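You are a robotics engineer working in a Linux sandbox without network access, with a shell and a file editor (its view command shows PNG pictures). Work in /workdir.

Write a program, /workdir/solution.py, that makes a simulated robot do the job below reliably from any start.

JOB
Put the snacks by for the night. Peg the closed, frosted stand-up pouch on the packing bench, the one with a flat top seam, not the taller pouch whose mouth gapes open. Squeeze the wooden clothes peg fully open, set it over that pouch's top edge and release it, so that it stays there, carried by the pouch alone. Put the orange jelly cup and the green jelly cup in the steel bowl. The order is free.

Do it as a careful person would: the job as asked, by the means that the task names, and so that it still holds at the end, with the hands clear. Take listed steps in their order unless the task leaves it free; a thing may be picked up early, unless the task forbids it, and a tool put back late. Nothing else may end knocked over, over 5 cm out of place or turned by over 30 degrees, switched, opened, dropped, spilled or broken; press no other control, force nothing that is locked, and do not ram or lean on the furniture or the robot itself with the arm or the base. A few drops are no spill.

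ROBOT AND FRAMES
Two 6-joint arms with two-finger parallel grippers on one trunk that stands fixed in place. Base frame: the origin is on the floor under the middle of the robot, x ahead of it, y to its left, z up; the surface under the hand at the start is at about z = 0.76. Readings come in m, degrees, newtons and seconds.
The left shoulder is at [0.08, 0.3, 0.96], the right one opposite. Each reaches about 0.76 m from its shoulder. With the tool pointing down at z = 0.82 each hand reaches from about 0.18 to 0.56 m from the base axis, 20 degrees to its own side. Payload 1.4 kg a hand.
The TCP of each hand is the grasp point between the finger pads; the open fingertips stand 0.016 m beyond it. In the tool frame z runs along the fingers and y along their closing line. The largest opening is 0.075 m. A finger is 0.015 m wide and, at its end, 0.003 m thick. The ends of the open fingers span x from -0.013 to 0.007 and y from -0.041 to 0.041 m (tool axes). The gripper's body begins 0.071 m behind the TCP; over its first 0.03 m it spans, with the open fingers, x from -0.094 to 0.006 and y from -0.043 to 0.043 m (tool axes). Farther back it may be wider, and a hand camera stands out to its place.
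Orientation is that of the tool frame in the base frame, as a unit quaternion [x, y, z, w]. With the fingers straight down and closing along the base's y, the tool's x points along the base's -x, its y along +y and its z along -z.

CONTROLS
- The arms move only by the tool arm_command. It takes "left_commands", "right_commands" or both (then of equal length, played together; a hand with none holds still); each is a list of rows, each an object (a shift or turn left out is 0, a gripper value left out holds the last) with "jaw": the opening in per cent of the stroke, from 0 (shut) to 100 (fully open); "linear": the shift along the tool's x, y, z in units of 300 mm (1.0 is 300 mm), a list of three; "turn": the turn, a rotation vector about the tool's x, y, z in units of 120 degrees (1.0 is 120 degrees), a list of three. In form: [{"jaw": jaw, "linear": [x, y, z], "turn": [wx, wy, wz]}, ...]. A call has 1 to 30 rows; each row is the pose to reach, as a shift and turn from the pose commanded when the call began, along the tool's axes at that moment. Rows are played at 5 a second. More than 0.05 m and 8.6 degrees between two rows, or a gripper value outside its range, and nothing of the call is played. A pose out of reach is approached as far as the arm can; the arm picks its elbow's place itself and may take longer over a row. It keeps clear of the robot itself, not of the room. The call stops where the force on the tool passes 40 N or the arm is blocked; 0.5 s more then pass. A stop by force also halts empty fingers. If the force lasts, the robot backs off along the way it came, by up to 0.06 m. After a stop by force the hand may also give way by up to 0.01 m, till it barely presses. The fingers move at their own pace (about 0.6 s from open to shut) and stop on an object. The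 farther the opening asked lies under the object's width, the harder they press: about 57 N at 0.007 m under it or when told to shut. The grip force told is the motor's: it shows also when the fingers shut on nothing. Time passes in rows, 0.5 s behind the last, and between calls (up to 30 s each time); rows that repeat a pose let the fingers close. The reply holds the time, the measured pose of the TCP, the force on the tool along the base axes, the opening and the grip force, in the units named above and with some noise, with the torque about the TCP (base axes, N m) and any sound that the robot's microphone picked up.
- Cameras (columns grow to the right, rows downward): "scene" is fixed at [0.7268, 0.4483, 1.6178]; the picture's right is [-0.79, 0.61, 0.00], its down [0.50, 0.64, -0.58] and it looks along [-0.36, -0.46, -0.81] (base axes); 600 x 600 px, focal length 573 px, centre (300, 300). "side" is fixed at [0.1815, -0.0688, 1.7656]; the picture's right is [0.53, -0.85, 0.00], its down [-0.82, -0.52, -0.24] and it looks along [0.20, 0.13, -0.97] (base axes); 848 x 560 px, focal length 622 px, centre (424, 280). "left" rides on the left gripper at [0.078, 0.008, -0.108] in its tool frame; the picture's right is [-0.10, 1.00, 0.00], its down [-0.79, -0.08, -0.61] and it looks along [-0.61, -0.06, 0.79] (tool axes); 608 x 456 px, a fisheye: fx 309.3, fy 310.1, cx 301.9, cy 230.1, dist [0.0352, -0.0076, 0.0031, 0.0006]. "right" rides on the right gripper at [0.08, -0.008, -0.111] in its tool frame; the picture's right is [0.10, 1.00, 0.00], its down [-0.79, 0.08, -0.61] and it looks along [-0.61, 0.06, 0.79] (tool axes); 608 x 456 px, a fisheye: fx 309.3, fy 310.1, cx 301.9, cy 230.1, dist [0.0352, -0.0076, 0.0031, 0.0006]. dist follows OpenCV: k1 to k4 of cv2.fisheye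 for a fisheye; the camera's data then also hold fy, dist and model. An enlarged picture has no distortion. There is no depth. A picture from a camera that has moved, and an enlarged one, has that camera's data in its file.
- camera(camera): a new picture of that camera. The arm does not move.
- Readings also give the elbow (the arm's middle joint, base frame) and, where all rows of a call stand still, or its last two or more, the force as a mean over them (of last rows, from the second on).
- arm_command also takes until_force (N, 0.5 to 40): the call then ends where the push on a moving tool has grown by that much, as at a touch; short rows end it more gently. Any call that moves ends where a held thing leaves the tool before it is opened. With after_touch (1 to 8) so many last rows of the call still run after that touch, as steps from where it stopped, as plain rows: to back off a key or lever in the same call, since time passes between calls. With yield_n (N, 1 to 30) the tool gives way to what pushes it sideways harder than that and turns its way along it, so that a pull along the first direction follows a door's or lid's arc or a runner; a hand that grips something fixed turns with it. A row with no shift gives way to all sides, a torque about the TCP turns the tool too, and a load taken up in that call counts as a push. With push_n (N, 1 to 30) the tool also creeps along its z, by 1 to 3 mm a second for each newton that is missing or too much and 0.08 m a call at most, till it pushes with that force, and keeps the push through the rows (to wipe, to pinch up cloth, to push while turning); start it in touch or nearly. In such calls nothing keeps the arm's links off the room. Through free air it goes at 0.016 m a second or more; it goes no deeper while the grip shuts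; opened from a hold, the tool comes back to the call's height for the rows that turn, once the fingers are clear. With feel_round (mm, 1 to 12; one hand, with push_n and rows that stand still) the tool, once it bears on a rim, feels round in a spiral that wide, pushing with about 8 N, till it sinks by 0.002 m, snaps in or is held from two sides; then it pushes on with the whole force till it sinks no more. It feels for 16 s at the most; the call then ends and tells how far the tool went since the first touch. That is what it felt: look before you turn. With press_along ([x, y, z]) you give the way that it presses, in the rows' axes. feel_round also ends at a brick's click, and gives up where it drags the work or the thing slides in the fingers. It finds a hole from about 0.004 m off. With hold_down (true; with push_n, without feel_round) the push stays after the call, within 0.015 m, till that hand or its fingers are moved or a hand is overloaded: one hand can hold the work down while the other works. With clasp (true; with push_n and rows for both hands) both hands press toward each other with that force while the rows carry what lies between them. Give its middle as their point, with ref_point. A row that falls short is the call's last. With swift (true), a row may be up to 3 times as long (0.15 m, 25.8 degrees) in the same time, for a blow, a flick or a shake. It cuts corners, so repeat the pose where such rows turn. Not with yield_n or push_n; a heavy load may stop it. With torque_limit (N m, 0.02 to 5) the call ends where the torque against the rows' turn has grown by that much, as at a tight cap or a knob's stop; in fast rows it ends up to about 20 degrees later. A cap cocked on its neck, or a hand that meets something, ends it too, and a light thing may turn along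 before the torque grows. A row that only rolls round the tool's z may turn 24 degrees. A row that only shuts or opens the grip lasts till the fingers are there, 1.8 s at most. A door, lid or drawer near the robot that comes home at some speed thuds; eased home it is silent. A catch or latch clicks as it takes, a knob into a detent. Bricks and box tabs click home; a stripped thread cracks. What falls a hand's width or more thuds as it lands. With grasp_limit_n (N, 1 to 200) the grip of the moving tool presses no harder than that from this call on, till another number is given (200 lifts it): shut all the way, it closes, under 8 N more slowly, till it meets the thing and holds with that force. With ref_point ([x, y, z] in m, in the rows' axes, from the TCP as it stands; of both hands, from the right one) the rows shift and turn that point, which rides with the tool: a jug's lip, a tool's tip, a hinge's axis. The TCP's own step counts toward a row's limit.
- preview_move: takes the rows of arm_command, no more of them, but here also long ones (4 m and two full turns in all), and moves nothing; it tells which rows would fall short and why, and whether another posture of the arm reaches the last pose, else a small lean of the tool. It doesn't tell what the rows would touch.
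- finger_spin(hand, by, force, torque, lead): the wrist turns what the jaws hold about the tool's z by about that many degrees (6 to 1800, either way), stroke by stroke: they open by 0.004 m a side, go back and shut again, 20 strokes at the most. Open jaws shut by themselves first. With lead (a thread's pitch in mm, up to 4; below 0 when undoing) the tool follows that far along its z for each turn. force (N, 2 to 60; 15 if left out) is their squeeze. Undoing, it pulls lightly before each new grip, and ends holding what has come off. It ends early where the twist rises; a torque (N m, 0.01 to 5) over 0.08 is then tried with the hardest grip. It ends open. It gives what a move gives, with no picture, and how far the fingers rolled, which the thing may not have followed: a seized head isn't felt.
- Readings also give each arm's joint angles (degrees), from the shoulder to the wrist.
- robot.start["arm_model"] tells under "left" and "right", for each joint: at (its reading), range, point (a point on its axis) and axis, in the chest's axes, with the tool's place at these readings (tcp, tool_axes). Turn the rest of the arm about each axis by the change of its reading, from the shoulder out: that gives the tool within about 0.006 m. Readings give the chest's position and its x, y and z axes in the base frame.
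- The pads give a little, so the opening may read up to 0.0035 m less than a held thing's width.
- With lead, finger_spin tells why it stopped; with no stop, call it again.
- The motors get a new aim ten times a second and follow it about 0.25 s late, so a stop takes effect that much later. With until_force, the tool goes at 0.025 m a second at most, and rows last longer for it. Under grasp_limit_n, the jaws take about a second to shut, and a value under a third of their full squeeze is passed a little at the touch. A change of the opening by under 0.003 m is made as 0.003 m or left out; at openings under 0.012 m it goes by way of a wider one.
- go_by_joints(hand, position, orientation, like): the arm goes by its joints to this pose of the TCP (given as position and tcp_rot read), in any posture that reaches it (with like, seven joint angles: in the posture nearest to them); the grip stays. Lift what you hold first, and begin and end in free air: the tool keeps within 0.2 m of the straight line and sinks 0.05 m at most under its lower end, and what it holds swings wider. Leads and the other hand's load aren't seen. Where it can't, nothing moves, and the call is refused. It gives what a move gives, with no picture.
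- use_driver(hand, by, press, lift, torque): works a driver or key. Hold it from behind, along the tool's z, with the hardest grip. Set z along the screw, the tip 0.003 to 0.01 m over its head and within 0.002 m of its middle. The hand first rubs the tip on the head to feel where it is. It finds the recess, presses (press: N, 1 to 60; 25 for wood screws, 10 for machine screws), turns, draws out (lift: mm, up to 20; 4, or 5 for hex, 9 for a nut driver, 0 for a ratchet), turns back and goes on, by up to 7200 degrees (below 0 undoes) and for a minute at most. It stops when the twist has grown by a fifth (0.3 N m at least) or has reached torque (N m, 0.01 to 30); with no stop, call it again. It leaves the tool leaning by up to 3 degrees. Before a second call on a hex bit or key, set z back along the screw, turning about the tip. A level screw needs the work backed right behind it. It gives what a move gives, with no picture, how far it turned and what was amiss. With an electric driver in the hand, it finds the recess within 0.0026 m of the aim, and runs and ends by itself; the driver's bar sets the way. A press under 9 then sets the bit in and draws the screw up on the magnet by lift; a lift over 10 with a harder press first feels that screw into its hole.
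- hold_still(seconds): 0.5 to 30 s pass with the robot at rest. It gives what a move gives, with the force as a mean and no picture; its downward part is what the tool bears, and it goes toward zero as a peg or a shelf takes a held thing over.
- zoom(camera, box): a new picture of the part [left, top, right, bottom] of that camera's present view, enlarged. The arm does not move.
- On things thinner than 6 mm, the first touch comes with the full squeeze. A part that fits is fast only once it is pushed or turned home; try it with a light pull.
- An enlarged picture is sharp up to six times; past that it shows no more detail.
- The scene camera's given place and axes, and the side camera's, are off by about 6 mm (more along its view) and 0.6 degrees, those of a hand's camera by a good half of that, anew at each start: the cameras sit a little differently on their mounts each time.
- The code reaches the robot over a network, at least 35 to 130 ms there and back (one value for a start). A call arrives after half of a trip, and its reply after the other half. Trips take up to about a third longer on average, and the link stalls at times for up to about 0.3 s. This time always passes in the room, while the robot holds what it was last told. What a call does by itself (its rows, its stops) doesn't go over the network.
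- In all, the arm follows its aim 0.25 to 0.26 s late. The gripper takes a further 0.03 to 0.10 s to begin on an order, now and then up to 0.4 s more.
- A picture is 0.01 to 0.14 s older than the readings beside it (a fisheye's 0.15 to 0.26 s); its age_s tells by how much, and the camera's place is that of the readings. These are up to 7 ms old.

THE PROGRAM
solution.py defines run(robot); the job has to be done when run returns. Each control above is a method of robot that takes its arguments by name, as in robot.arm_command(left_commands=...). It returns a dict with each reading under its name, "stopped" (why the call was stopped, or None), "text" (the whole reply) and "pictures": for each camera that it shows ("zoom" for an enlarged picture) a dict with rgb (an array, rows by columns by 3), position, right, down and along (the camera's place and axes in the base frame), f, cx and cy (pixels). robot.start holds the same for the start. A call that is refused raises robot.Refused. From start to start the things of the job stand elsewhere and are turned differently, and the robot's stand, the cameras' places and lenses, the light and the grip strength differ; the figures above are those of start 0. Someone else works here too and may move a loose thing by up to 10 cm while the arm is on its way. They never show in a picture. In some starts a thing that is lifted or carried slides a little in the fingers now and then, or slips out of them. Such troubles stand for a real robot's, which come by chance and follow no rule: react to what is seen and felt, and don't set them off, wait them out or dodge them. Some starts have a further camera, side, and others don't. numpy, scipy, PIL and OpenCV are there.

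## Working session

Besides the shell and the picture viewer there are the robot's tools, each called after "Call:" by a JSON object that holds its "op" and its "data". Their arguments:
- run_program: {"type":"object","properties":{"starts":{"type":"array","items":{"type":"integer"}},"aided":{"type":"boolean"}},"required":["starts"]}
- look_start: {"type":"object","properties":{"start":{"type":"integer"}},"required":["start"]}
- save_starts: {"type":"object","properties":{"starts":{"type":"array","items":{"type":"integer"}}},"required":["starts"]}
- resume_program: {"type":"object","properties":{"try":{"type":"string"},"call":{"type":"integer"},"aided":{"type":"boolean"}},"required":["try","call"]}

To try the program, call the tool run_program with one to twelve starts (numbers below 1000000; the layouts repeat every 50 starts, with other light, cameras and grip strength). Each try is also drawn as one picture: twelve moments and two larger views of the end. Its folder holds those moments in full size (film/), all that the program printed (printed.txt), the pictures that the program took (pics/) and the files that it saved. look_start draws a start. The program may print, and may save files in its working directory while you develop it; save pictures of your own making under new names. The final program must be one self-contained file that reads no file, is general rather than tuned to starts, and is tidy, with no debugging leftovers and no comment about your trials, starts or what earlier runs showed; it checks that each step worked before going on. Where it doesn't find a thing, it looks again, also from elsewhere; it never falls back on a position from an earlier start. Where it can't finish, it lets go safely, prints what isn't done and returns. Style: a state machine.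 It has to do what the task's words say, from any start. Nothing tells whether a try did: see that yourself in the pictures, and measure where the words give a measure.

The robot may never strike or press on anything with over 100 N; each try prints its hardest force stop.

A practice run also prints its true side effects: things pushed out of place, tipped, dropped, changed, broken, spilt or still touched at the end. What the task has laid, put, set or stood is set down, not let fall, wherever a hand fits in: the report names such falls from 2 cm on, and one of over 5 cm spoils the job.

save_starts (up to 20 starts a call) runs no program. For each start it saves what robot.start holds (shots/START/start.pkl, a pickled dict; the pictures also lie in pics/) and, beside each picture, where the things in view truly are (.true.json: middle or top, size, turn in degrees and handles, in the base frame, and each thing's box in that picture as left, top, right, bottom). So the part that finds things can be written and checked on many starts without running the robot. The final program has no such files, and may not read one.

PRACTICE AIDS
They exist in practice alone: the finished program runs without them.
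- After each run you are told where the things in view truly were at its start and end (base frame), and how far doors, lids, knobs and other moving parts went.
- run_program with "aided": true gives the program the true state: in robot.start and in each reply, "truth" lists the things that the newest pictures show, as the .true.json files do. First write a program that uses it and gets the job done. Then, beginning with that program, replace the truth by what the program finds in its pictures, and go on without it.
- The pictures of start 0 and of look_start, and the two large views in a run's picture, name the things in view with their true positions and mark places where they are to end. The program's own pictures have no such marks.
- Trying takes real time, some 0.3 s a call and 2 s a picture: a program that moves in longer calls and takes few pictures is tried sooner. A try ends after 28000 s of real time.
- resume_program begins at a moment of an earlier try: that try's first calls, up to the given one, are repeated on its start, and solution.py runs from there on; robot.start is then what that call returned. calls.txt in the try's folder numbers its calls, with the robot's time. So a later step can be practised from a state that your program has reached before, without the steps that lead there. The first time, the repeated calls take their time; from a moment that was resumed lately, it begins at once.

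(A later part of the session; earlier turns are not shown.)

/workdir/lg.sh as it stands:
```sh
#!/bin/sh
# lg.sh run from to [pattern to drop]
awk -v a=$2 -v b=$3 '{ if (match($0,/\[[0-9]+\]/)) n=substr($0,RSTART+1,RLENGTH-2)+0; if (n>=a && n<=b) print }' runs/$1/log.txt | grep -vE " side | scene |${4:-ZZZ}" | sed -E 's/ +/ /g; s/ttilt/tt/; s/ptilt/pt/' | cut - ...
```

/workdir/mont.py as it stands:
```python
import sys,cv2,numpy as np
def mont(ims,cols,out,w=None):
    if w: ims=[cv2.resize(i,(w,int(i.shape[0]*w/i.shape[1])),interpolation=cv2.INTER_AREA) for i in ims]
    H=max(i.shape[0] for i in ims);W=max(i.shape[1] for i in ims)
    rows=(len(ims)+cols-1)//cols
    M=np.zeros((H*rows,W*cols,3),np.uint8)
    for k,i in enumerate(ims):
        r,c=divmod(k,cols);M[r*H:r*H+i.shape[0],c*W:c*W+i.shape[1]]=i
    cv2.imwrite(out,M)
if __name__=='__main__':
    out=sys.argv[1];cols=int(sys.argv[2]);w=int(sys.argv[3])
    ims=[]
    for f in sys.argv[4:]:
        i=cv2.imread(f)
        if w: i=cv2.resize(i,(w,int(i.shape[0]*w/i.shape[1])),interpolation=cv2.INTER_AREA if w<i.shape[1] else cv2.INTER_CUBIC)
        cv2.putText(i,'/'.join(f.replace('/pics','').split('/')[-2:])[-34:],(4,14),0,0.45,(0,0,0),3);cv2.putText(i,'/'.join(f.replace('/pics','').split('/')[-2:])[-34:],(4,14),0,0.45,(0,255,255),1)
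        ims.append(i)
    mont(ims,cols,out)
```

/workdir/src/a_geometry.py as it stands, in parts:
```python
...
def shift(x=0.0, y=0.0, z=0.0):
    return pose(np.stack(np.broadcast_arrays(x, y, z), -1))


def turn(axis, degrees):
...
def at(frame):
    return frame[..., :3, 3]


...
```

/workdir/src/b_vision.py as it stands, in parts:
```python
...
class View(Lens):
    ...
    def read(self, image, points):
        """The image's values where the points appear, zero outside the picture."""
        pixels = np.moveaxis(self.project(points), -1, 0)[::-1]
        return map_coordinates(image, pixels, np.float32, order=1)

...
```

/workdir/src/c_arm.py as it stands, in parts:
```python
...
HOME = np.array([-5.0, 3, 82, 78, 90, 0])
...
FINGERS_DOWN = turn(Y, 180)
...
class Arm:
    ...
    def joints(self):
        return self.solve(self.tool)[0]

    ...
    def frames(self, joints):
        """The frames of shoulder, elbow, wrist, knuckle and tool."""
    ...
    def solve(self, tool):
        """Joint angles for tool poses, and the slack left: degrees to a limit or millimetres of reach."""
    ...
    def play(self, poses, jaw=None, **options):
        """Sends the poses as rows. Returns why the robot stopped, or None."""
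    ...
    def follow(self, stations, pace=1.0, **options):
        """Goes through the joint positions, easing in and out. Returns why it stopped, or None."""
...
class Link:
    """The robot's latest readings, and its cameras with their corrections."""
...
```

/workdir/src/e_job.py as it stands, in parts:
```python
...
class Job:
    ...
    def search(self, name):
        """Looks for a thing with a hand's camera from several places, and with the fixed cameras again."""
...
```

```bash
cd /workdir && cat > mouth.py <<'E'
import sys,re
# compact view of the seating: per step est y,z | true y,z
L=open(f'runs/{sys.argv[1]}/log.txt').read().split('\n');o=''
num=lambda s:[float(x) for x in s.split()]
for l in L:
    m=re.search(r'\[(\d+)\] see_mouth \[(.*?)\] tip (\S+) lean (\S+) skew (\S+) w=(\S+)(?: \| pivot est \[(.*?)\] true \[(.*?)\] jaw (\S+) ptilt (\S+))?',l)
    if m:
        e=num(m[2]);o+=f' ({e[1]:.1f},{e[2]:.1f}'
        if m[7]: t=num(m[8]);p=num(m[7]);o+=f'|{t[1]-p[1]+e[1]:.1f},{t[2]:.0f}'+(f' pt{m[10]}' if m[10]!='0' else '')
        elif 'SOFT' in l:o+=' SOFT'
        o+=')';last=m
    elif 'creep' in l:
        m=re.search(r'rise (\S+) across (\S+)',l);o+=f'{float(m[1]):+.0f}' if len(sys.argv)>2 else ''
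    elif re.search(r'HOVER|FEEL|STRADDLE|LET_GO|CHECK',l):o+='\n'+re.sub(r' t=\S+| \[\'.*','',l)
    elif ' lower ' in l:o+=f' => {l.split("lower")[1]} x{num(last[2])[0]:.0f} tip{last[3]} lean{last[4]} skew{last[5]}\n    '
    elif re.search(r'grip \w+ \(0, (14|6)\)',l):o+=' '+l.split('->')[1]
    elif re.match('[a-z_]+:',l) and o:o+='\n'+l
print(o)
E
for r in 053_start0 053_start2 053_start5 053_start14; do echo; echo $r; python3 mouth.py $r | head -14; done
```

```text
053_start0

[178] HOVER (-10.6,39.2|-11.8,40) (4.1,20.2|5.7,23) (8.6,15.4|9.6,16)
[189] FEEL_EDGE (7.5,11.3|8.6,12) (3.7,9.4|5.0,10) (5.9,6.3|6.4,7) (6.0,4.7|7.3,5) (5.9,3.7|7.3,4) (5.6,3.9|6.4,4) (5.6,2.8|6.4,3) (5.7,2.7|6.5,3) (5.8,-0.4|6.4,1) (5.7,-0.9|6.4,-0) (5.7,-0.7|6.5,-0) (5.4,-0.5|6.4,-0) =>  [ 5. -5.] -> -0.5 True x-16 tip0.1 lean-0.2 skew-0.0
    
[212] STRADDLE (5.5,-0.1|6.5,-0) (6.5,0.7|7.4,-0) (5.2,4.4|6.4,5) (2.3,3.9|2.9,5) (1.8,2.6|2.8,4) (-1.0,1.1|-0.5,2) (1.1,1.9|1.7,2) (1.0,1.2|1.7,2) (1.5,1.2|1.8,2) (1.2,0.7|1.7,2) =>  [ 0.  -3.5] -> 0.7 True x-16 tip-1.2 lean-0.0 skew0.5
     (1.1,1.0|1.7,2) (0.4,1.6|1.6,2) (2.5,1.0|2.9,2) (2.7,0.9|3.0,2) (2.8,1.1|2.9,1) (2.7,0.0|3.0,1) (2.8,-0.8|2.9,-0) (2.7,-1.0|2.8,-0) (2.6,-0.3|2.9,-0) (2.3,-0.9|2.7,-0) =>  [ 1.5 -3.5] -> -0.9 True x-14 tip-1.0 lean0.1 skew0.2
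     (2.3,-1.0|2.7,-0) (1.9,-2.1|2.9,-1) (2.6,1.2|2.8,2) (2.0,7.0|2.9,8) (0.7,5.0|0.6,6) (-0.7,3.0|-0.5,5) (-0.4,1.0|-0.5,2) (-0.3,-0.5|0.6,1) (-0.4,-0.4|-0.6,1) (-0.4,-1.8|-0.5,-0) (-0.8,-1.5|-0.6,-1) (-0.8,-1.8|-0.7,-1) (-0.3,-4.7|-0.6,-3) (-0.3,-4.8|-0.6,-3) (-0.1,-4.5|-0.6,-3) (-0.5,-3.5|-0.7,-2) =>  [-1.5 -3.5] -> -3.5 False x-15 tip-1.6 lean0.2 skew0.7
    
[281] LET_GO  0.0085 F=15.9  0.011 F=8.7
let_go: the seam is not between the peg's jaws
[289] HOVER
hover: the pouch is not where it was
[349] HOVER
hover: the pouch is not where it was

053_start2

[308] HOVER (-10.5,36.1|-10.1,42) (7.6,10.2|7.5,12) (5.0,13.3|5.1,15)
[317] FEEL_EDGE (4.9,13.0|5.0,15) (7.7,11.3|7.4,13) (5.2,5.6|4.5,7) (5.8,6.4|6.1,7) (7.1,5.6|6.5,7) (4.6,4.2|4.6,5) (5.8,4.7|5.2,6) (5.8,4.3|6.0,6) (6.3,4.4|6.4,6) (6.1,2.7|6.0,4) (6.5,3.4|6.4,4) (6.7,1.5|6.3,3) (7.0,0.5|6.4,2) (7.0,-1.2|6.3,-0) (7.0,-1.0|6.4,-0) (8.2,-1.5|7.8,-0) (8.3,-1.4|7.7,-0) =>  [ 5. -5.] -> -1.4 True x13 tip0.6 lean-0.8 skew-0.0
    
[350] STRADDLE (8.4,-1.0|7.8,-0) (6.5,-1.8|5.7,-0) (6.1,1.8|5.5,3) (2.0,1.7|1.3,3) (2.0,1.5|1.3,3) (2.0,1.4|0.2,3) (1.9,0.9|0.2,3) (1.8,1.5|0.3,3) (-1.1,1.2|-2.5,3) (0.2,1.3|-1.2,3) (1.2,1.6|0.3,3) (1.2,1.5|0.3,3) (1.4,-0.5|0.3,1) (0.8,-0.8|-0.7,1) (0.9,-1.1|-0.4,-0) (1.1,-1.8|-0.2,-0) (0.8,-1.3|-0.5,-0) (0.8,-1.6|-0.5,-0) (0.5,-1.5|-0.5,-0) =>  [ 0.  -4.4] -> -1.5 True x15 tip-0.9 lean-0.4 skew0.1
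     (0.5,-1.7|-0.5,-0) (-0.4,-1.6|-1.1,-0) (-0.8,1.3|-2.1,3) (3.3,2.5|2.2,4) (3.0,2.4|2.1,4) (2.2,0.7|2.0,2) (2.2,-1.7|0.8,-0) (2.2,-2.6|0.7,-1) (2.3,-2.7|1.6,-1) (2.7,-3.7|1.9,-3) (2.8,-4.2|1.8,-3) =>  [ 1.5 -4.4] -> -4.2 False x14 tip-1.2 lean-0.5 skew0.0
    
[408] LET_GO  0.0049 F=17.0  0.0055 F=8.1
[413] CHECK_PEG
check_peg: the peg has not stayed on the pouch
choose: the peg is not to be found
choose: the peg is not to be found
choose: the peg is not to be found
choose: the peg is not to be found

053_start5

[162] HOVER (2.6,49.8|3.4,52) (4.0,20.8|4.7,23) (5.6,12.2|5.9,15)
[171] FEEL_EDGE (5.5,12.3|6.6,15) (6.0,9.8|6.6,13) (5.5,7.8|6.6,11) (6.1,4.3|7.5,7) (6.6,3.4|7.4,5) (6.7,2.4|8.1,4) (6.9,2.4|8.2,4) (6.4,2.5|7.3,5) (6.4,3.0|7.3,4) =>  [ 5. -5.] -> 3.0 True x37 tip0.1 lean0.8 skew-0.1
    
[188] STRADDLE (6.3,3.1|7.3,4) (7.6,5.3|8.3,6) (1.1,6.9|2.3,10) (0.6,4.2|1.5,7) (1.2,1.5|2.5,5) (1.3,1.2|2.5,5) (1.3,1.8|3.0,5) (1.2,1.2|2.2,4) =>  [0. 0.] -> 1.2 True x33 tip-1.1 lean-0.2 skew0.7
     (1.1,1.9|2.2,4) (1.1,3.8|2.4,7) (1.2,7.0|2.3,10) (2.9,7.6|4.0,11) (2.7,8.6|3.0,11) (2.9,5.7|3.8,9) (2.7,4.9|3.9,8) (2.9,4.6|3.9,8) (3.3,3.3|3.8,6) (3.0,1.3|3.9,5) (3.1,1.0|4.0,4) (3.0,0.1|3.1,3) =>  [1.5 0. ] -> 0.1 False x34 tip-0.9 lean-0.1 skew0.3
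    
[226] LET_GO  0.0101 F=17.2  0.0113 F=7.9
let_go: the seam is not between the peg's jaws
[234] HOVER
hover: the pouch is not where it was
[240] HOVER
hover: the pouch is not where it was
take: the peg is not in the right hand

053_start14

[210] HOVER (3.0,37.4|2.9,37) (4.4,22.3|4.2,22) (6.7,13.9|6.7,13)
[221] FEEL_EDGE (6.7,13.7|6.7,13) (6.0,13.1|5.7,13) (5.6,7.7|5.7,7) (6.2,4.7|6.7,4) (6.4,4.3|6.7,4) (7.0,1.8|6.8,2) (6.3,2.3|6.7,2) (6.7,0.7|6.7,-0) (6.8,0.7|6.6,-0) (5.8,0.5|5.6,-0) (6.0,0.1|5.6,-0) =>  [ 5. -5.] -> 0.1 True x44 tip-4.1 lean-0.6 skew0.4
    
[242] STRADDLE (5.8,0.3|5.7,-0) (4.3,6.8|4.4,6) (3.0,2.2|3.2,2) (1.3,2.7|1.0,2) (0.1,2.6|0.2,3) (1.0,2.3|0.9,2) (-0.0,3.0|0.1,3) (1.3,0.6|1.1,-0) (0.0,1.1|0.1,-0) (1.4,-0.6|2.1,-1) (1.6,-0.1|1.1,-1) (1.7,-0.2|1.1,-1) (1.8,-0.1|1.2,-1) =>  [ 0.  -2.9] -> -0.1 True x42 tip-5.0 lean-0.8 skew0.7
     (1.8,0.0|1.1,-1) (2.5,-3.2|2.3,-3) (3.0,-0.3|2.3,-1) (1.8,7.1|1.1,6) (1.9,11.0|2.3,11) (3.2,5.4|3.3,5) (3.8,-2.8|3.4,-3) =>  [ 1.5 -2.9] -> -2.8 False x42 tip-4.7 lean-0.7 skew0.6
    
[280] LET_GO  0.0097 F=18.1  0.0101 F=7.3
[285] CHECK_PEG
```

```bash
cd /workdir && ./lg.sh 053_start0 270 292 "left peg|left pouch" 220; cd runs/053_start0; ls fit*left_p*.jpg | awk -F'[t_]' '{print $0}' | sed -n '118,140p' | tr '\n' ' '
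```

```text
 [270] creep rise -1.0 across -0.0 F=[3.9, -1.2, 1.3]
 [271] see_mouth [-14.1 -0.8 -1.5] tip -1.6 lean 0.2 skew 0.7 w=0.0077 | pivot est [-14.3 0.2 -1.5] true [-17. 0.4 -1. ] jaw 12.0 pt 0
 [272] creep rise -1.0 across 0.0 F=[3.5, -2.5, 0.9]
 [273] see_mouth [-14.1 -0.8 -1.8] tip -1.7 lean 0.3 skew 0.6 w=0.0077 | pivot est [-14.3 0.3 -1.8] true [-17. 0.4 -1. ] jaw 12.0 pt 0
 [274] creep rise -1.0 across 0.0 F=[2.3, -1.0, 0.5]
 [275] see_mouth [-14.4 -0.3 -4.7] tip -1.7 lean 0.1 skew 0.7 w=0.0077 | pivot est [-14.5 0.7 -4.7] true [-18. 0.4 -3. ] jaw 12.0 pt 0
 [276] creep rise 1.0 across -0.0 F=[1.1, -0.5, -0.7]
 [277] see_mouth [-14.5 -0.3 -4.8] tip -1.7 lean 0.2 skew 0.7 w=0.0077 | pivot est [-14.6 0.7 -4.8] true [-18. 0.4 -3. ] jaw 12.0 pt 0
 [278] creep rise 1.0 across -0.0 F=[-1.1, 0.6, -2.9]
 [279] see_mouth [-15.1 -0.1 -4.5] tip -1.5 lean 0.1 skew 0.6 w=0.0077 | pivot est [-15.1 0.9 -4.5] true [-18. 0.4 -3. ] jaw 12.0 pt 0
 [280] creep rise 1.0 across -0.0 F=[1.1, -0.1, -0.9]
 [281] see_mouth [-14.7 -0.5 -3.5] tip -1.6 lean 0.2 skew 0.7 w=0.0077 | pivot est [-14.8 0.6 -3.5] true [-18. 0.4 -2. ] jaw 12.0 pt 0
 [281] lower [-1.5 -3.5] -> -3.5 False
[281] t=327.6 LET_GO ['peg'] left
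 [282] grip left (0, 14) -> 0.0085 F=15.9
 [283] grip left (0, 6) -> 0.011 F=8.7
 SOUND ['heard: thud']
 [284] grip left (0,) -> 0.0075 F=57.0
 [285] grip left (0, 28) -> 0.0077 F=30.9
let_go: the seam is not between the peg's jaws
[285] t=333.0 RECOVER ['peg'] left
 [286] line left left [-0.1 -1.6 -3.2 -0. -0. -0.1] F=[-3.6, 2.1, -3.1] w=0.0077
[287] t=338.5 CHOOSE ['peg'] left
[289] t=338.5 HOVER ['peg'] left
hover: the pouch is not where it was
[292] t=342.6 RECOVER ['peg'] left
 [292] onto_bench left -4.23
fit232_left_peg_0.99.jpg fit235_left_peg_0.86.jpg fit236_left_pouch_0.00.jpg fit239_left_peg_0.76.jpg fit240_left_pouch_0.00.jpg fit243_left_peg_0.76.jpg fit244_left_pouch_0.00.jpg fit251_left_peg_0.74.jpg fit268_left_peg_0.66.jpg fit279_left_peg_0.56.jpg fit280_left_peg_0.56.jpg fit281_left_peg_0.28.jpg fit284_left_peg_0.85.jpg fit285_left_peg_0.72.jpg fit286_left_peg_0.30.jpg 
```

```bash
cd /workdir && grep -nE "pouch q" runs/053_start0/log.txt | awk -F'[][]' '$2>=279 && $2<=305' | cut -c1-140;  grep -nE "pouch q" runs/053_start5/log.txt | awk -F'[][]' '$2>=224 && $2<=245' | cut -c1-140; cd runs/053_start0; python3 ../../mont.py /workdir/v/m.png 4 500 $(grep -E "^  \[(281|292)\] #.*left pouch" log.txt | sed -E 's/.*#([0-9]+).*/fit\1_*.jpg/') $(grep -E "^  \[(226|237)\] #.*left pouch" ../053_start5/log.txt | sed -E 's/.*#([0-9]+).*/..\/053_start5\/fit\1_*.jpg/')
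```

```text
418:  [279] #202 left pouch q=0.94 at [477.9 109.6 866.2] err [-1.1 -1.4  1.7] yaw -1.0 ttilt 0 intool [ 43.8   1.4 110.4] up [-0.8 -0.4 57.
422:  [281] #204 left pouch q=0.94 at [477.8 109.9 866.5] err [-1.2 -1.1  2. ] yaw -0.9 ttilt 0 intool [ 44.7   2.  111. ] up [-0.8 -0.4 57.
437:  [289] #207 side pouch q=1.00 at [531.  161.5 863.3] err [52.  50.5 -1.2] yaw 0.3 ttilt 0
440:  [292] #209 left pouch q=0.00 at [537.5 134.6 864.5] err [58.5 23.6  0. ] yaw 4.3 ttilt 0 intool [ 55.  -30.4 166.5] up [ 0.   0.  57.3
450:  [302] #211 side pouch q=1.00 at [530.8 161.4 864. ] err [51.8 50.4 -0.5] yaw 0.2 ttilt 0
330:  [224] #162 left pouch q=0.56 at [608.   78.7 863.4] err [-2.   3.7 -1.1] yaw -0.5 ttilt 0 intool [ 52.    5.7 113.6] up [ 1.8 -0.9 57.
334:  [226] #164 left pouch q=0.56 at [607.9  78.4 863.5] err [-2.1  3.4 -1. ] yaw -0.6 ttilt 0 intool [ 51.4   5.4 113. ] up [ 1.8 -0.7 57.
349:  [234] #167 side pouch q=1.00 at [632.4 -15.9 869.5] err [ 22.4 -90.9   5. ] yaw 0.4 ttilt 0
352:  [237] #169 left pouch q=0.00 at [633.2  24.  864.5] err [ 23.2 -51.    0. ] yaw 8.4 ttilt 0 intool [ 84.8  22.2 145.5] up [ 0.   0.  5
357:  [240] #171 side pouch q=1.00 at [632.4 -15.9 869.9] err [ 22.4 -90.9   5.4] yaw 0.5 ttilt 0
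360:  [243] #173 left pouch q=0.00 at [631.3  22.8 864.5] err [ 21.3 -52.2   0. ] yaw 8.5 ttilt 0 intool [ 84.2  16.  145.3] up [ 0.   0.  5
```

View /workdir/v/m.png

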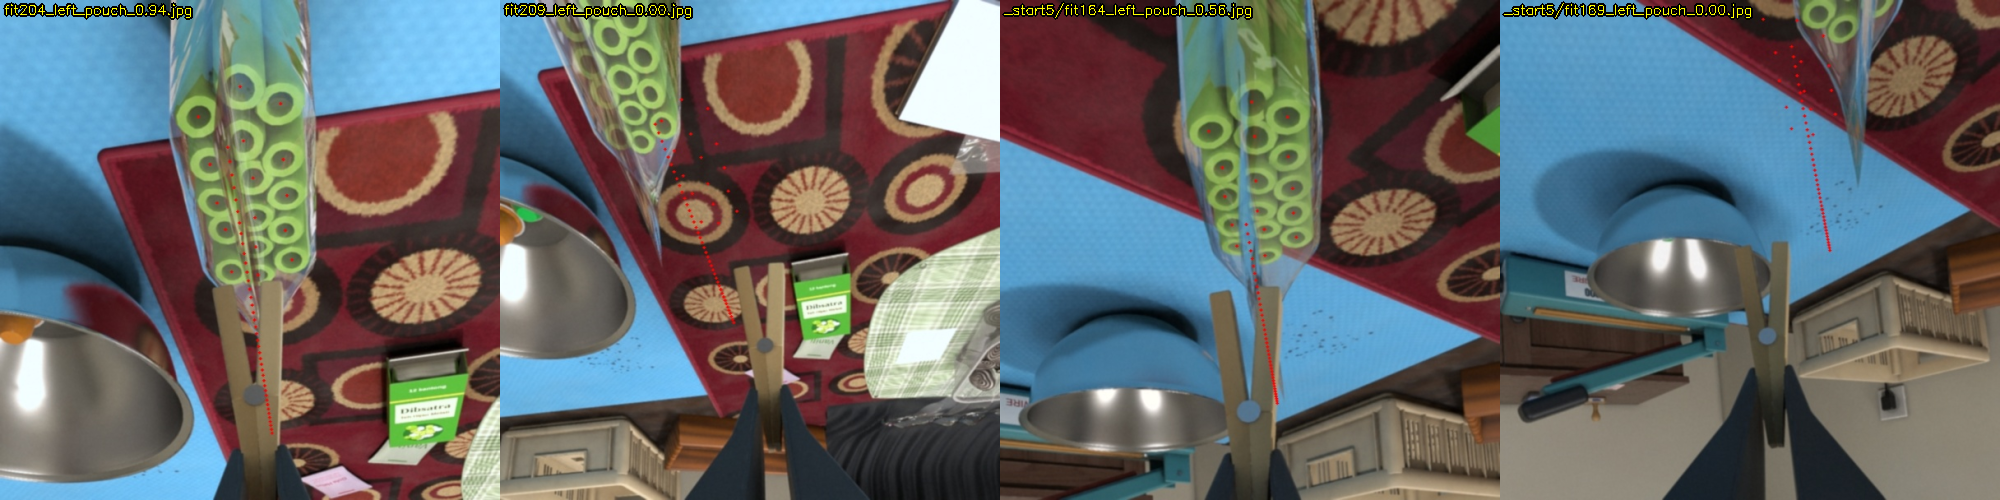

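```bash
cd /workdir && cat exp.sh exp_head.py | head -40; cat > e16.py <<'E'
def run(robot):
    link = Link(robot); arm = link.arms['left']
    f = open('log.txt', 'w', buffering=1)
    tool = shift(0.46, 0.11, 1.03) @ FINGERS_DOWN @ turn(Y, -32)
    arm.follow([HOME]); arm.follow([arm.solve(tool)[0]])
    print('joints', np.round(arm.joints, 1), file=f)
    def go(j, d, n, rows=1):
        out = []; q0 = arm.joints.copy(); z0 = at(arm.tool)
        for k in range(n):
            q = arm.solve(arm.command)[0]; dq = np.zeros(6); dq[j] = d
            arm.play([arm.frames(q + dq * (i + 1) / rows)[-1] for i in range(rows)])
            out.append((arm.joints - q0)[j])
        print(f'j{j+1} d={d} rows={rows}', ' '.join(f'{x*100:.0f}' for x in np.diff([0] + out)), '| others', np.round(arm.joints - q0, 2), 'xyz', np.round((at(arm.tool) - z0) * 1000, 1), file=f)
    go(1, -0.15, 16); go(1, 0.1, 30); go(1, 0.05, 20); go(1, 0.2, 8); go(1, 0.1, 12, 4); go(1, -0.1, 30)
    go(2, 0.1, 20); go(2, -0.1, 20)
    go(3, 0.1, 16); go(3, -0.1, 16); go(4, 0.1, 16); go(4, -0.1, 16); go(0, 0.1, 16); go(0, -0.1, 16)
E
./exp.sh e16.py
```

```text
#!/bin/sh
cd /workdir; cat src/[a-e]_*.py exp_head.py $1 > solution.py

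np.set_printoptions(precision=1, suppress=True, linewidth=200)
def T(o, name): return [t for t in o.get('truth', []) if t['name'].startswith(name)]
def tool_of(o, n): return pose(o[n+'_position'], Rotation.from_quat(o[n+'_tcp_rot']).as_matrix())
def rel(robot, o, n, d, k=1, **kw):
    R = tool_of(o, n)[:3, :3]; v = R.T @ np.array(d)
    return robot.arm_command(**{n+'_commands': [{'linear': list(v*(i+1)/k/0.3)} for i in range(k)]}, **kw)
class Fake:
    def __init__(s, r):
        s.r = r; s.Refused = r.Refused; s.start = dict(r.start); s.start['pictures'] = {}
        for c in ('side', 'scene', 'left', 'right'):
            try: s.start['pictures'][c] = r.camera(camera=c)['pictures'][c]
            except r.Refused: pass
    def __getattr__(s, k):
        f = getattr(s.r, k)
        def g(**kw):
            o = f(**kw)
            if o.get('truth') and o.get('pictures'): s.last = o
            if o.get('stopped'): print('STOP', o['stopped'])
            if 'heard' in o.get('text', ''): print('SOUND')
            return o
        return g
import pickle
class Probe:
    def __init__(s, robot, run):
        s.robot = Fake(robot); s.job = Job(s.robot); s.L = s.job.link
        d = pickle.load(open(f'/workdir/runs/{run}/state.pkl', 'rb')); s.L.offsets, s.L.gains, s.pouch, s.grip = d['offsets'], d['gains'], d['pouch'], d['grip']
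        s.arm = s.job.arms[d['arm']]; s.R = s.arm.tool[:3, :3]; s.P0 = s.pouch.copy()
    def see(s, tag=''):
        arm = s.arm
        view = s.L.look(arm.name, at(arm.tool @ s.grip @ shift(0.028)), 0.06)
        s.pouch, q = fit_pouch(view, match_pouch(view, s.P0, 0.012, [0]), (0.005, 0.005, 0.003, 0.15, 0.5, 1))
        peg, q2 = fit_peg(view, arm.tool @ s.grip, (0.001, 0.001, 0.001, 0.5, 2, 1), PEG_OPEN)
        s.peg = peg
        p = at(inverse(s.pouch) @ peg @ MOUTH) - [0, 0, SEAM_TOP]
        if tag: print(tag, p * 1000, f'{q:.2f} {q2:.2f}', arm.width, [np.round(np.array(t.get('pivot', t['centre'])) * 1000).astype(int).tolist() for t in T(s.robot.last, 'clothes peg jaw') + T(s.robot.last, 'green')], [t.get('tilt') for t in T(s.robot.last, 'green') + T(s.robot.last, 'clothes peg')[-1:]], [t.get('now') for t in T(s.robot.last, 'clothes peg jaw')], s.L.readings[arm.name + '_grasp_force'])
        return p
    def go(s, goal, tol=(0.003, 0.0004, 0.0015), n=5, pace=0.3):
```

Call:
{"op": "run_program", "data": {"starts": [0], "aided": true}}

```text
start 0: the program ran to its end; ended at 215 s after 254 calls; force stops 0; side effects: none; picture: runs/054_start0/film.png
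truly, at the start (base frame, m): clothes peg jaw middle [0.34, 0.041, 0.769], turned to -0.0 degrees (shut 0.0, open 12.0); clothes peg middle [0.34, 0.036, 0.763], turned 86.0 degrees; green wafer roll pouch middle [0.479, 0.111, 0.84], turned -2.0 degrees; jelly cup middle [0.464, 0.33, 0.771], turned -63.0 degrees; steel mixing bowl middle [0.628, -0.046, 0.805], turned 6.0 degrees; jelly cup middle [0.389, -0.115, 0.771], turned -42.0 degrees; sealer timer dial middle [0.561, -0.365, 0.791], turned to 0.0 degrees (shut 0.0, open 240.0); memo pad middle [0.579, 0.33, 0.764], turned -110.0 degrees; clear wrapper middle [0.621, 0.361, 0.76], its own corners [[0.588, 0.399, 0.76], [0.58, 0.33, 0.76], [0.655, 0.322, 0.76], [0.662, 0.391, 0.76]], 100% lying open; sealer arm middle [0.713, -0.37, 0.902], turned to -0.0 degrees (shut 0.0, open 20.0); heat sealer middle [0.73, -0.37, 0.809], turned -90.0 degrees; tea carton flap middle [0.727, 0.212, 0.768], turned to 52.0 degrees (shut 0.0, open 88.0); foil tea packet middle [0.795, 0.217, 0.77], turned 94.0 degrees; tea carton middle [0.793, 0.217, 0.772], turned 94.0 degrees
truly, at the end (base frame, m): clothes peg jaw middle [0.34, 0.041, 0.769], turned to -0.0 degrees (shut 0.0, open 12.0); clothes peg middle [0.34, 0.036, 0.763], turned 86.0 degrees; green wafer roll pouch middle [0.479, 0.111, 0.84], turned -2.0 degrees; jelly cup middle [0.464, 0.33, 0.771], turned -63.0 degrees; steel mixing bowl middle [0.628, -0.046, 0.805], turned 6.0 degrees; jelly cup middle [0.389, -0.115, 0.771], turned -42.0 degrees; sealer timer dial middle [0.561, -0.365, 0.791], turned to 0.0 degrees (shut 0.0, open 240.0); sealer arm middle [0.713, -0.37, 0.902], turned to -0.0 degrees (shut 0.0, open 20.0); heat sealer middle [0.73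, -0.37, 0.809], turned -90.0 degrees; memo pad middle [0.579, 0.33, 0.764], turned -110.0 degrees; tea carton flap middle [0.727, 0.212, 0.768], turned to 52.0 degrees (shut 0.0, open 88.0); clear wrapper middle [0.621, 0.361, 0.76], its own corners [[0.588, 0.399, 0.76], [0.58, 0.33, 0.76], [0.655, 0.322, 0.76], [0.662, 0.391, 0.76]], 100% lying open; foil tea packet middle [0.795, 0.217, 0.77], turned 94.0 degrees; tea carton middle [0.793, 0.217, 0.772], turned 94.0 degrees
truly, parts that move: clothes peg jaw turns from 0 (shut) to 12 (open) degrees: -0 at the start, -0 to -0 on the way, -0 at the end; sealer timer dial turns from 0 (shut) to 240 (open) degrees: 0 at the start, 0 to 0 on the way, 0 at the end; sealer arm turns from 0 (shut) to 20 (open) degrees: -0 at the start, -0 to -0 on the way, -0 at the end; tea carton flap turns from 0 (shut) to 88 (open) degrees: 52 at the start, 52 to 52 on the way, 52 at the end
```

```bash
cd /workdir && cat runs/054_start0/log.txt
```

```text
joints [ 28.4  20.3  71.1  59.5 104.4  24.3]
j2 d=-0.15 rows=1 1 0 13 -9 -2 -2 -1 -0 -16 -1 9 -20 1 -19 0 -12 | others [-0.1 -0.6 -0.8  0.4  0.1  0.1] xyz [0.5 0.3 8.5]
j2 d=0.1 rows=1 0 -16 3 2 -5 -13 -0 0 8 -1 -4 6 -2 35 1 5 -13 5 -2 3 3 6 54 11 10 -1 0 38 3 -1 | others [ 0.2  1.4  0.5 -0.3  0.2  0.3] xyz [  0.6  -1.9 -12.4]
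j2 d=0.05 rows=1 9 1 0 1 0 0 -6 10 71 5 0 0 9 -1 0 1 2 0 13 -5 | others [ 0.   1.1 -0.2 -0.1  0.1 -0.1] xyz [ 1.9 -1.1 -6.8]
j2 d=0.2 rows=1 5 47 2 45 7 -0 2 54 | others [-0.1  1.6  0.1  0.  -0.1 -0.1] xyz [  1.3   0.1 -12.7]
j2 d=0.1 rows=4 3 17 -12 -8 76 -2 0 3 7 42 -9 17 | others [-0.   1.4 -0.3  0.2 -0.   0.1] xyz [ 0.9 -0.5 -8.8]
j2 d=-0.1 rows=1 -0 -2 1 3 -1 0 -1 -1 1 -3 -4 0 4 -25 -2 -11 0 -15 0 -0 -40 2 -6 -16 1 -1 -28 1 -24 -0 | others [-0.1 -1.7 -0.2  0.  -0.1  0. ] xyz [-0.3  0.8 13.7]
j3 d=0.1 rows=1 0 23 20 25 10 4 2 7 4 -2 32 -8 -6 -3 17 14 0 26 1 0 | others [ 0.2 -0.6  1.6  0.2  0.1 -0. ] xyz [-6.4  2.3 -4.9]
j3 d=-0.1 rows=1 0 -18 13 -14 -4 -3 -9 5 -38 3 -15 -5 0 14 -4 -36 4 -49 3 -2 | others [-0.   0.1 -1.5  0.   0.1  0.1] xyz [ 4.7 -1.9  8. ]
j4 d=0.1 rows=1 3 2 -14 0 -3 41 -1 3 22 5 -2 22 -2 -14 56 6 | others [-0.  -0.1  0.3  1.2 -0.2 -0.1] xyz [-5.6  2.8 -3. ]
j4 d=-0.1 rows=1 0 5 -23 1 -15 0 -41 2 7 -5 -6 2 14 -71 3 9 | others [-0.1 -0.  -0.2 -1.2  0.1  0.1] xyz [ 5.4 -1.6  2.7]
j5 d=0.1 rows=1 0 0 17 0 0 -1 -1 35 10 6 2 -3 -1 0 65 0 | others [ 0.2 -0.  -0.  -0.2  1.3  0.2] xyz [1.6 1.6 1. ]
j5 d=-0.1 rows=1 0 0 -15 -1 0 1 -1 4 -2 -44 -11 -1 0 -37 1 4 | others [-0.1 -0.1  0.1 -0.1 -1.   0.1] xyz [-1.  -2.2 -0.3]
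j1 d=0.1 rows=1 6 11 0 0 19 1 12 18 4 16 5 21 -1 12 12 11 | others [ 1.5 -0.1  0.4 -0.5 -0.1 -0.2] xyz [ -4.6 -10.5  -0.9]
j1 d=-0.1 rows=1 0 -3 -10 -11 -11 2 -4 -8 -17 -3 -14 -10 -6 -8 -11 -13 | others [-1.3 -0.1  0.2 -0.  -0.1  0.1] xyz [ 3.7  8.8 -0.4]
```

```bash
cd /workdir && cat > e16.py <<'E'
def run(robot):
    link = Link(robot); arm = link.arms['left']
    f = open('log.txt', 'w', buffering=1)
    tool = shift(0.46, 0.11, 1.03) @ FINGERS_DOWN @ turn(Y, -32)
    arm.follow([HOME]); arm.follow([arm.solve(tool)[0]])
    tip = lambda: (at(arm.tool @ shift(0.024, 0, 0.06)) - at(tool @ shift(0.024, 0, 0.06))) * 1000
    def show(tag, L):
        L = np.array(L); print(tag, 'sd', np.round(L.std(0), 2), '\n   y', L[:, 1], '\n   z', L[:, 2], file=f)
    L = []
    for k in range(10): arm.play([arm.command] * 2); L.append(tip())
    show('still', L)
    L = []
    for k in range(6): link.readings = robot.hold_still(seconds=0.5); L.append(tip())
    show('hold', L)
    for rows, up in ((1, 0.02), (3, 0.02), (8, 0.02), (20, 0.02)):
        L = []
        for k in range(10):
            arm.play([shift(z=up) @ tool] * 2)
            arm.play([shift(z=up * (1 - (i + 1) / rows)) @ tool for i in range(rows)] + [tool]); L.append(tip())
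        show(f'rows {rows} up {up}', L)
    for n, d in ((14, 0.001), (8, 0.002)):
        L = []
        for k in range(n): arm.play([shift(z=-d) @ arm.command], until_force=30); L.append(tip())
        show(f'until {d}', L); arm.play([shift(z=0.02) @ tool] * 2); arm.play([tool] * 2)
    L = []
    for k in range(14): arm.play([shift(z=-0.001) @ arm.command], swift=True); L.append(tip())
    show('swift', L); arm.play([shift(z=0.02) @ tool] * 2); arm.play([tool] * 2)
    for amp in (0.002, 0.004):
        L = []
        for k in range(14):
            c = shift(z=-0.001) @ arm.command
            arm.play([shift(z=-amp) @ c, c, c]); L.append(tip())
        show(f'kick {amp}', L); arm.play([shift(z=0.02) @ tool] * 2); arm.play([tool] * 2)
    L = []
    for k in range(14): arm.play([shift(z=-0.001) @ arm.command], yield_n=30); L.append(tip())
    show('yield', L)
E
./exp.sh e16.py
```

```text
(no output)
```

Call:
{"op": "run_program", "data": {"starts": [0]}}

```text
start 0: the program ran to its end; ended at 241 s after 186 calls; force stops 0; side effects: none; picture: runs/055_start0/film.png
truly, at the start (base frame, m): clothes peg jaw middle [0.34, 0.041, 0.769], turned to -0.0 degrees (shut 0.0, open 12.0); clothes peg middle [0.34, 0.036, 0.763], turned 86.0 degrees; green wafer roll pouch middle [0.479, 0.111, 0.84], turned -2.0 degrees; jelly cup middle [0.464, 0.33, 0.771], turned -63.0 degrees; steel mixing bowl middle [0.628, -0.046, 0.805], turned 6.0 degrees; jelly cup middle [0.389, -0.115, 0.771], turned -42.0 degrees; sealer timer dial middle [0.561, -0.365, 0.791], turned to 0.0 degrees (shut 0.0, open 240.0); memo pad middle [0.579, 0.33, 0.764], turned -110.0 degrees; clear wrapper middle [0.621, 0.361, 0.76], its own corners [[0.588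, 0.399, 0.76], [0.58, 0.33, 0.76], [0.655, 0.322, 0.76], [0.662, 0.391, 0.76]], 100% lying open; sealer arm middle [0.713, -0.37, 0.902], turned to -0.0 degrees (shut 0.0, open 20.0); heat sealer middle [0.73, -0.37, 0.809], turned -90.0 degrees; tea carton flap middle [0.727, 0.212, 0.768], turned to 52.0 degrees (shut 0.0, open 88.0); foil tea packet middle [0.795, 0.217, 0.77], turned 94.0 degrees; tea carton middle [0.793, 0.217, 0.772], turned 94.0 degrees
truly, at the end (base frame, m): clothes peg jaw middle [0.34, 0.041, 0.769], turned to -0.0 degrees (shut 0.0, open 12.0); clothes peg middle [0.34, 0.036, 0.763], turned 86.0 degrees; green wafer roll pouch middle [0.479, 0.111, 0.84], turned -2.0 degrees; jelly cup middle [0.464, 0.33, 0.771], turned -63.0 degrees; steel mixing bowl middle [0.628, -0.046, 0.805], turned 6.0 degrees; jelly cup middle [0.389, -0.115, 0.771], turned -42.0 degrees; sealer timer dial middle [0.561, -0.365, 0.791], turned to 0.0 degrees (shut 0.0, open 240.0); sealer arm middle [0.713, -0.37, 0.902], turned to -0.0 degrees (shut 0.0, open 20.0); memo pad middle [0.579, 0.33, 0.764], turned -110.0 degrees; heat sealer middle [0.73, -0.37, 0.809], turned -90.0 degrees; tea carton flap middle [0.727, 0.212, 0.768], turned to 52.0 degrees (shut 0.0, open 88.0); clear wrapper middle [0.621, 0.361, 0.76], its own corners [[0.588, 0.399, 0.76], [0.58, 0.33, 0.76], [0.655, 0.322, 0.76], [0.662, 0.391, 0.76]], 100% lying open; foil tea packet middle [0.795, 0.217, 0.77], turned 94.0 degrees; tea carton middle [0.793, 0.217, 0.772], turned 94.0 degrees
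truly, parts that move: clothes peg jaw turns from 0 (shut) to 12 (open) degrees: -0 at the start, -0 to -0 on the way, -0 at the end; sealer timer dial turns from 0 (shut) to 240 (open) degrees: 0 at the start, 0 to 0 on the way, 0 at the end; sealer arm turns from 0 (shut) to 20 (open) degrees: -0 at the start, -0 to -0 on the way, -0 at the end; tea carton flap turns from 0 (shut) to 88 (open) degrees: 52 at the start, 52 to 52 on the way, 52 at the end
```

```bash
cd /workdir && cat runs/055_start0/log.txt
```

```text
still sd [0.1 0.2 0.1] 
   y [2.6 2.5 2.4 2.3 2.3 2.2 2.2 2.1 2.1 2. ] 
   z [0.1 0.2 0.2 0.2 0.3 0.3 0.3 0.4 0.4 0.5]
hold sd [0.1 0.1 0.1] 
   y [1.9 1.9 1.8 1.8 1.7 1.7] 
   z [0.6 0.6 0.6 0.7 0.7 0.7]
rows 1 up 0.02 sd [0.8 0.4 1.3] 
   y [ 0.6 -0.1  0.4  0.8  1.1  1.   0.5  1.1  1.  -0. ] 
   z [-2.  -2.6 -4.1 -4.3 -3.1 -1.  -1.2 -5.3 -4.2 -2.5]
rows 3 up 0.02 sd [0.2 0.4 0.9] 
   y [ 0.3  0.5  1.1 -0.2  0.6  0.5  0.6  0.3  0.6 -0.3] 
   z [-2.6 -4.7 -5.4 -2.5 -3.5 -4.3 -3.4 -3.8 -4.1 -2.8]
rows 8 up 0.02 sd [0.2 0.2 0.6] 
   y [ 0.1  0.2 -0.  -0.3 -0.1  0.4 -0.5  0.1 -0.1 -0. ] 
   z [-3.1 -3.8 -3.9 -3.2 -3.6 -3.2 -1.8 -3.8 -3.5 -3.4]
rows 20 up 0.02 sd [0.3 0.2 0.7] 
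   y [-0.4  0.   0.3 -0.2  0.  -0.  -0.2 -0.  -0.1 -0.1] 
   z [-3.4 -2.7 -2.9 -1.8 -2.1 -3.9 -2.3 -3.8 -3.5 -3. ]
until 0.001 sd [0.4 0.3 3.8] 
   y [ 0.1  0.4 -0.2  0.5  0.2 -0.1 -0.4 -0.4 -0.3 -0.3 -0.1  0.2 -0.1 -0.2] 
   z [ -4.6  -5.8  -7.   -7.7  -9.1 -10.  -11.6 -11.7 -13.  -13.  -14.4 -15.7 -16.7 -16.7]
until 0.002 sd [0.2 0.4 5. ] 
   y [ 1.   0.1 -0.1 -0.4 -0.3 -0.2 -0.1 -0. ] 
   z [ -5.1  -7.5  -9.6 -11.8 -13.8 -16.5 -18.5 -20.1]
swift sd [0.3 0.2 4. ] 
   y [ 0.4  0.4 -0.  -0.   0.6 -0.2  0.1  0.3  0.3 -0.2  0.3 -0.  -0.  -0.1] 
   z [ -5.1  -4.9  -5.6  -7.5  -7.   -9.   -9.4 -11.7 -11.7 -12.9 -14.3 -15.7 -15.7 -16.7]
kick 0.002 sd [0.4 0.3 3.5] 
   y [-0.5 -1.1 -0.3 -0.5  0.1 -0.2 -0.8 -0.   0.3  0.  -0.2 -0.1 -0.6 -0.1] 
   z [ -4.7  -4.6  -6.7  -6.8  -8.8  -9.2 -10.4 -11.2 -12.4 -12.3 -13.1 -13.5 -13.4 -16.9]
kick 0.004 sd [0.5 0.4 3.8] 
   y [ 0.1 -0.4 -0.4 -0.9  0.1  0.1 -0.5 -0.8 -0.3  0.2 -0.1  0.4 -0.  -0.7] 
   z [ -5.   -5.1  -5.9  -6.6  -8.9  -9.7  -9.6 -10.1 -12.3 -13.7 -13.7 -15.4 -15.8 -15.9]
yield sd [0.3 0.2 4.5] 
   y [-0.9 -0.9 -1.1 -1.3 -1.1 -0.8 -1.3 -1.  -0.7 -0.7 -1.1 -1.4 -1.1 -1.2] 
   z [  0.7  -1.1  -1.1  -3.6  -4.7  -6.2  -7.   -8.9 -10.2 -10.2 -11.4 -11.2 -12.3 -14.3]
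```

```bash
cd /workdir && ls -la --time-style=+%H:%M e*.py | awk '{print $6,$7,$5}' | sort | tr '\n' ';'; echo; tail -n +41 exp_head.py; for i in 5 7 9 11; do echo "--- e$i"; cut -c1-200 e$i.py; done
```

```text
18:49 e1.py 418;18:51 e2.py 1566;18:56 e3.py 1773;19:03 e4.py 750;19:04 e5.py 1200;19:12 e6.py 992;19:32 e8.py 695;19:36 e7.py 525;19:41 e9.py 308;19:45 e10.py 1863;19:48 e11.py 2181;19:57 e12.py 454;20:14 exp_head.py 5716;20:19 e13.py 426;20:23 e14.py 224;20:43 e15.py 1081;20:51 ed.py 466;21:46 e16.py 1824;
            if (abs(miss) < tol).all(): break
            s.move(miss, pace)
        return p

    def move(s, miss, pace=0.3):
        m = s.grip @ MOUTH
        goal = at(s.arm.tool @ m) + s.pouch[:3, :3] @ miss
        s.arm.line(pose(goal - s.R @ at(m), s.R), pace)

def tell(o, tag=''):
    j, p = T(o, 'clothes peg jaw'), [t for t in T(o, 'clothes peg') if t['name'] == 'clothes peg']
    if j and p: print(tag, o.get('time'), np.round(np.array(j[0]['pivot']) * 1000).astype(int), j[0]['now'], 'tilt', p[0]['tilt'], 'w', o.get('left_width'), np.round(np.array(j[0].get('axis', [0,0,0])), 2).tolist(), 'SOUND' if 'heard' in o.get('text', '') else '')
    else: print(tag, 'no truth')

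def watch(robot, waits=(0.5, 0.5, 2, 5, 20), n=5):
    tell(robot.arm_command(left_commands=[{'jaw': 60, 'linear': [0, 0, -1e-4]}]))
    for i in range(n): tell(robot.preview_move(left_commands=[{'linear': [0, 0, -0.01]}]), 'p')
    robot.zoom(camera='left', box=[200, 150, 400, 350])
    for s in waits:
        o = robot.hold_still(seconds=s); tell(o)
        j = T(o, 'clothes peg jaw')
        if not j or j[0]['pivot'][2] < 0.8: break
    robot.zoom(camera='left', box=[200, 150, 400, 350])
def seat(P, x0, y0, depth):
    arm = P.arm
    def step(dz, dy):
        arm.creep(P.grip @ MOUTH, dz, P.pouch[:3, Y], dy)
        return P.see()
    p = P.see()
    P.move([x0 - p[0], 0, 0.014 - p[2]]); p = P.see()
    for i in range(8):
        if p[2] < 0.002: break
        p = step(-0.003, y0 - p[1] if abs(p[1] - y0) > 0.0004 else 0)
    print('entry', p * 1000)
    for i in range(6):
        if p[2] < -depth + 0.0015: break
        p = step(max(-0.01, -depth - p[2]), 0); print(p * 1000, end=' ')
    P.see('seated')

def ease(robot, limits=(14, 6, 1, 1)):
    for f in limits:
        o = robot.arm_command(left_commands=[{'jaw': 0}] * 3, grasp_limit_n=f)
        tell(o, f'limit {f} F {o["left_grasp_force"]} pouch {[(t.get("tilt"), t.get("yaw")) for t in T(o, "green")]}')
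        if T(o, "green")[0].get('tilt') is None: break
def enter(P, x0, y0, depth, skew):
    arm = P.arm
    def step(dz, dy):
        arm.creep(P.grip @ MOUTH, dz, P.pouch[:3, Y], dy)
        return P.see()
    P.R = turn(Z, skew)[:3, :3] @ P.R
    p = P.see()
    P.move([x0 - p[0], 0, 0.016 - p[2]]); p = P.see()
    for i in range(9):
        if p[2] < 0.002: break
        p = step(-0.003, y0 - p[1] if abs(p[1] - y0) > 0.0004 else 0)
    print('entry', p * 1000, 'skew', np.degrees(np.arcsin((inverse(P.pouch) @ P.peg)[1, 1])))
    for i in range(6):
        if p[2] < -depth + 0.0008: break
        p = step(max(-0.003, -depth - p[2]), 0); print(p * 1000, end=' ')
    P.see('seated')

def cycle(robot, limits):
    for f in limits:
        o = robot.arm_command(left_commands=[{'jaw': 0}] * 3, grasp_limit_n=f)
    tell(o, f'limits {limits} F {o["left_grasp_force"]}')
    o = robot.arm_command(left_commands=[{'jaw': 26}] * 3)
    g = T(o, "green")[0]
    tell(o, f'   open {g.get("tilt"), g.get("yaw")}')
    if g.get('tilt') is None: return False
    o = robot.arm_command(left_commands=[{'jaw': 0}] * 3, grasp_limit_n=5)
    o = robot.arm_command(left_commands=[{'jaw': 0}] * 3, grasp_limit_n=28)
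    g = T(o, "green")[0]
    tell(o, f'   regrip {g.get("tilt"), g.get("yaw")}')
    return g.get('tilt') is not None
--- e5
import pickle
DEEP, F = 0.007, 25
def run(robot):
    robot = Fake(robot); job = Job(robot); L = job.link; arm = job.arms['left']; giver = job.arms['right']
    L.offsets['left'] = np.array([7.1, -1.1, -9.]) / 1000
    d = pickle.load(open('/workdir/runs/009_start0/fit070.pkl','rb')); L.gains['left'] = d['gain']; peg = d['out'][0]
    arm.place(arm.tool @ shift(0.574 * DEEP, 0, 0.819 * DEEP), 0.001, 0.3)
    grip = inverse(arm.tool) @ peg
    arm.grip(0, F); giver.grip(0.03); giver.line(giver.tool @ shift(z=-0.05))
    def see():
        nonlocal grip
        view = L.look('left', at(arm.tool @ grip), 0.05)
        p, q = fit_peg(view, match_peg(view, arm.tool @ grip, 0.006, PEG_OPEN), (0.003, 0.003, 0.002, 1, 5, 3), PEG_OPEN)
        grip = inverse(arm.tool) @ p
        print(L.readings['time'], arm.width, L.readings['left_grasp_force'], f'{q:.2f}', np.round(untwist(grip @ turn(X, 90))*[1000,1000,1000,1,1,1], 2).tolist(), [t.get('now') for t in T(robot.last, 
    see()
    for i in range(80):
        arm.line(shift(0, 0.02 * (-1) ** i, 0.04 * (-1) ** i) @ arm.tool, 0.5)
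        if i % 8 == 7: see()
        if arm.width < 0.002: print(L.readings['time']); break
--- e7
X0, Y0 = -0.01, 0.0015
def run(robot):
    P = Probe(robot, '019_start0'); arm = P.arm
    def step(dz, dy):
        arm.creep(P.grip @ MOUTH, dz, P.pouch[:3, Y], dy)
        return P.see(f'dz {dz*1000:.1f} dy {dy*1000:.1f} F{P.L.readings["left_contact_force"][2]}')
    arm.line(shift(z=0.012) @ arm.tool)
    p = P.see('start')
    for dz in (-0.008, -0.004, -0.003, -0.003, -0.003, -0.003, -0.003, -0.003, -0.003, -0.003, -0.003, -0.003):
        p = step(dz, Y0 - p[1] if abs(Y0 - p[1]) > 0.0005 and p[2] > 0.001 else 0)
--- e9
def run(robot):
    P = Probe(robot, '019_start0'); arm = P.arm
    arm.lead = PLAY * [0, -1, 1, -1, 0, 0]
    P.see('soft')
    arm.grip(0, 28); p = P.see('squeezed')
    for i in range(7):
        arm.creep(P.grip @ MOUTH, -0.003, P.pouch[:3, Y], 0); p = P.see(f'F{P.L.readings["left_contact_force"][2]}')
--- e11
import pickle, json
class Spy(Fake):
    def __init__(s, r): s.r = r; s.Refused = r.Refused; s.start = r.start
def show(j, tag):
    o = j.robot.last
    print(tag, [t.get('corners') for t in T(o, 'green wafer')])
class J(Job):
    def set_peg(self):
        arm = self.arm
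        self.survey()
        merit, seat = self.plan.onto_pouch(arm, arm.held.grip)
        tool = self.places['pouch'] @ seat @ inverse(arm.held.grip)
        self.travel(arm, shift(z=PEG_DEPTH + 0.02) @ tool)
        view = self.link.look(arm.name, (at(self.places['pouch']) + at(arm.tool @ arm.held.grip)) / 2, 0.075)
        pouch = match_pouch(view, self.places['pouch'], 0.03, range(-8, 9, 2))
        pouch, quality = fit_pouch(view, pouch, (0.005, 0.005, 0.008, 3, 3, 3))
        arm.place(shift(z=PEG_DEPTH + 0.008) @ pouch @ seat @ inverse(arm.held.grip), 0.001)
        pickle.dump(dict(pouch=pouch, grip=arm.held.grip, offsets=self.link.offsets, gains=self.link.gains, seat=seat, arm=arm.name), open('state.pkl', 'wb'))
        print(quality, seat * 1000)
def run(robot):
    j = J(Spy(robot)); j.todo = ['peg']; j.prepare(); j.survey()
    arm = j.arms['left']; plan = j.plan
    hold = shift(-0.01, 0, SEAM_TOP + 0.006) @ FINGERS_DOWN @ turn(Y, -20)
    arm.grip(0.025)
    j.travel(arm, j.places['pouch'] @ hold @ shift(z=-0.04))
    for i in range(5):
        view = j.link.look(arm.name, at(j.places['pouch']) + 0.02 * UP, 0.085)
        pouch, q = fit_pouch(view, match_pouch(view, j.places['pouch'], 0.03, range(-8, 9, 2)), (0.005, 0.005, 0.008, 3, 3, 3))
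        now = at(inverse(pouch) @ arm.tool)
        j.anchor('pouch', pouch); print(q, pouch[2, :3] * 57.3, now * 1000)
        if abs(now[1]) < 0.0006 and i > 1: break
        if i < 2: arm.line(pouch @ hold @ shift(z=-0.015 * (i == 0)), 0.3)
        else: arm.creep(np.eye(4), 0, pouch[:3, Y], -now[1])
    print(arm.grip(0, 20), j.link.readings['left_grasp_force'])
    j.link.look(arm.name, at(pouch) + 0.02 * UP, 0.085); show(j, 'pinched')
    arm.grip(0.025)
    arm.line(arm.tool @ shift(z=-0.04))
    j.link.look(arm.name, at(pouch) + 0.02 * UP, 0.085); show(j, 'away')
    j.go_home(arm)
    j.prepare = j.choose; j.run()
```

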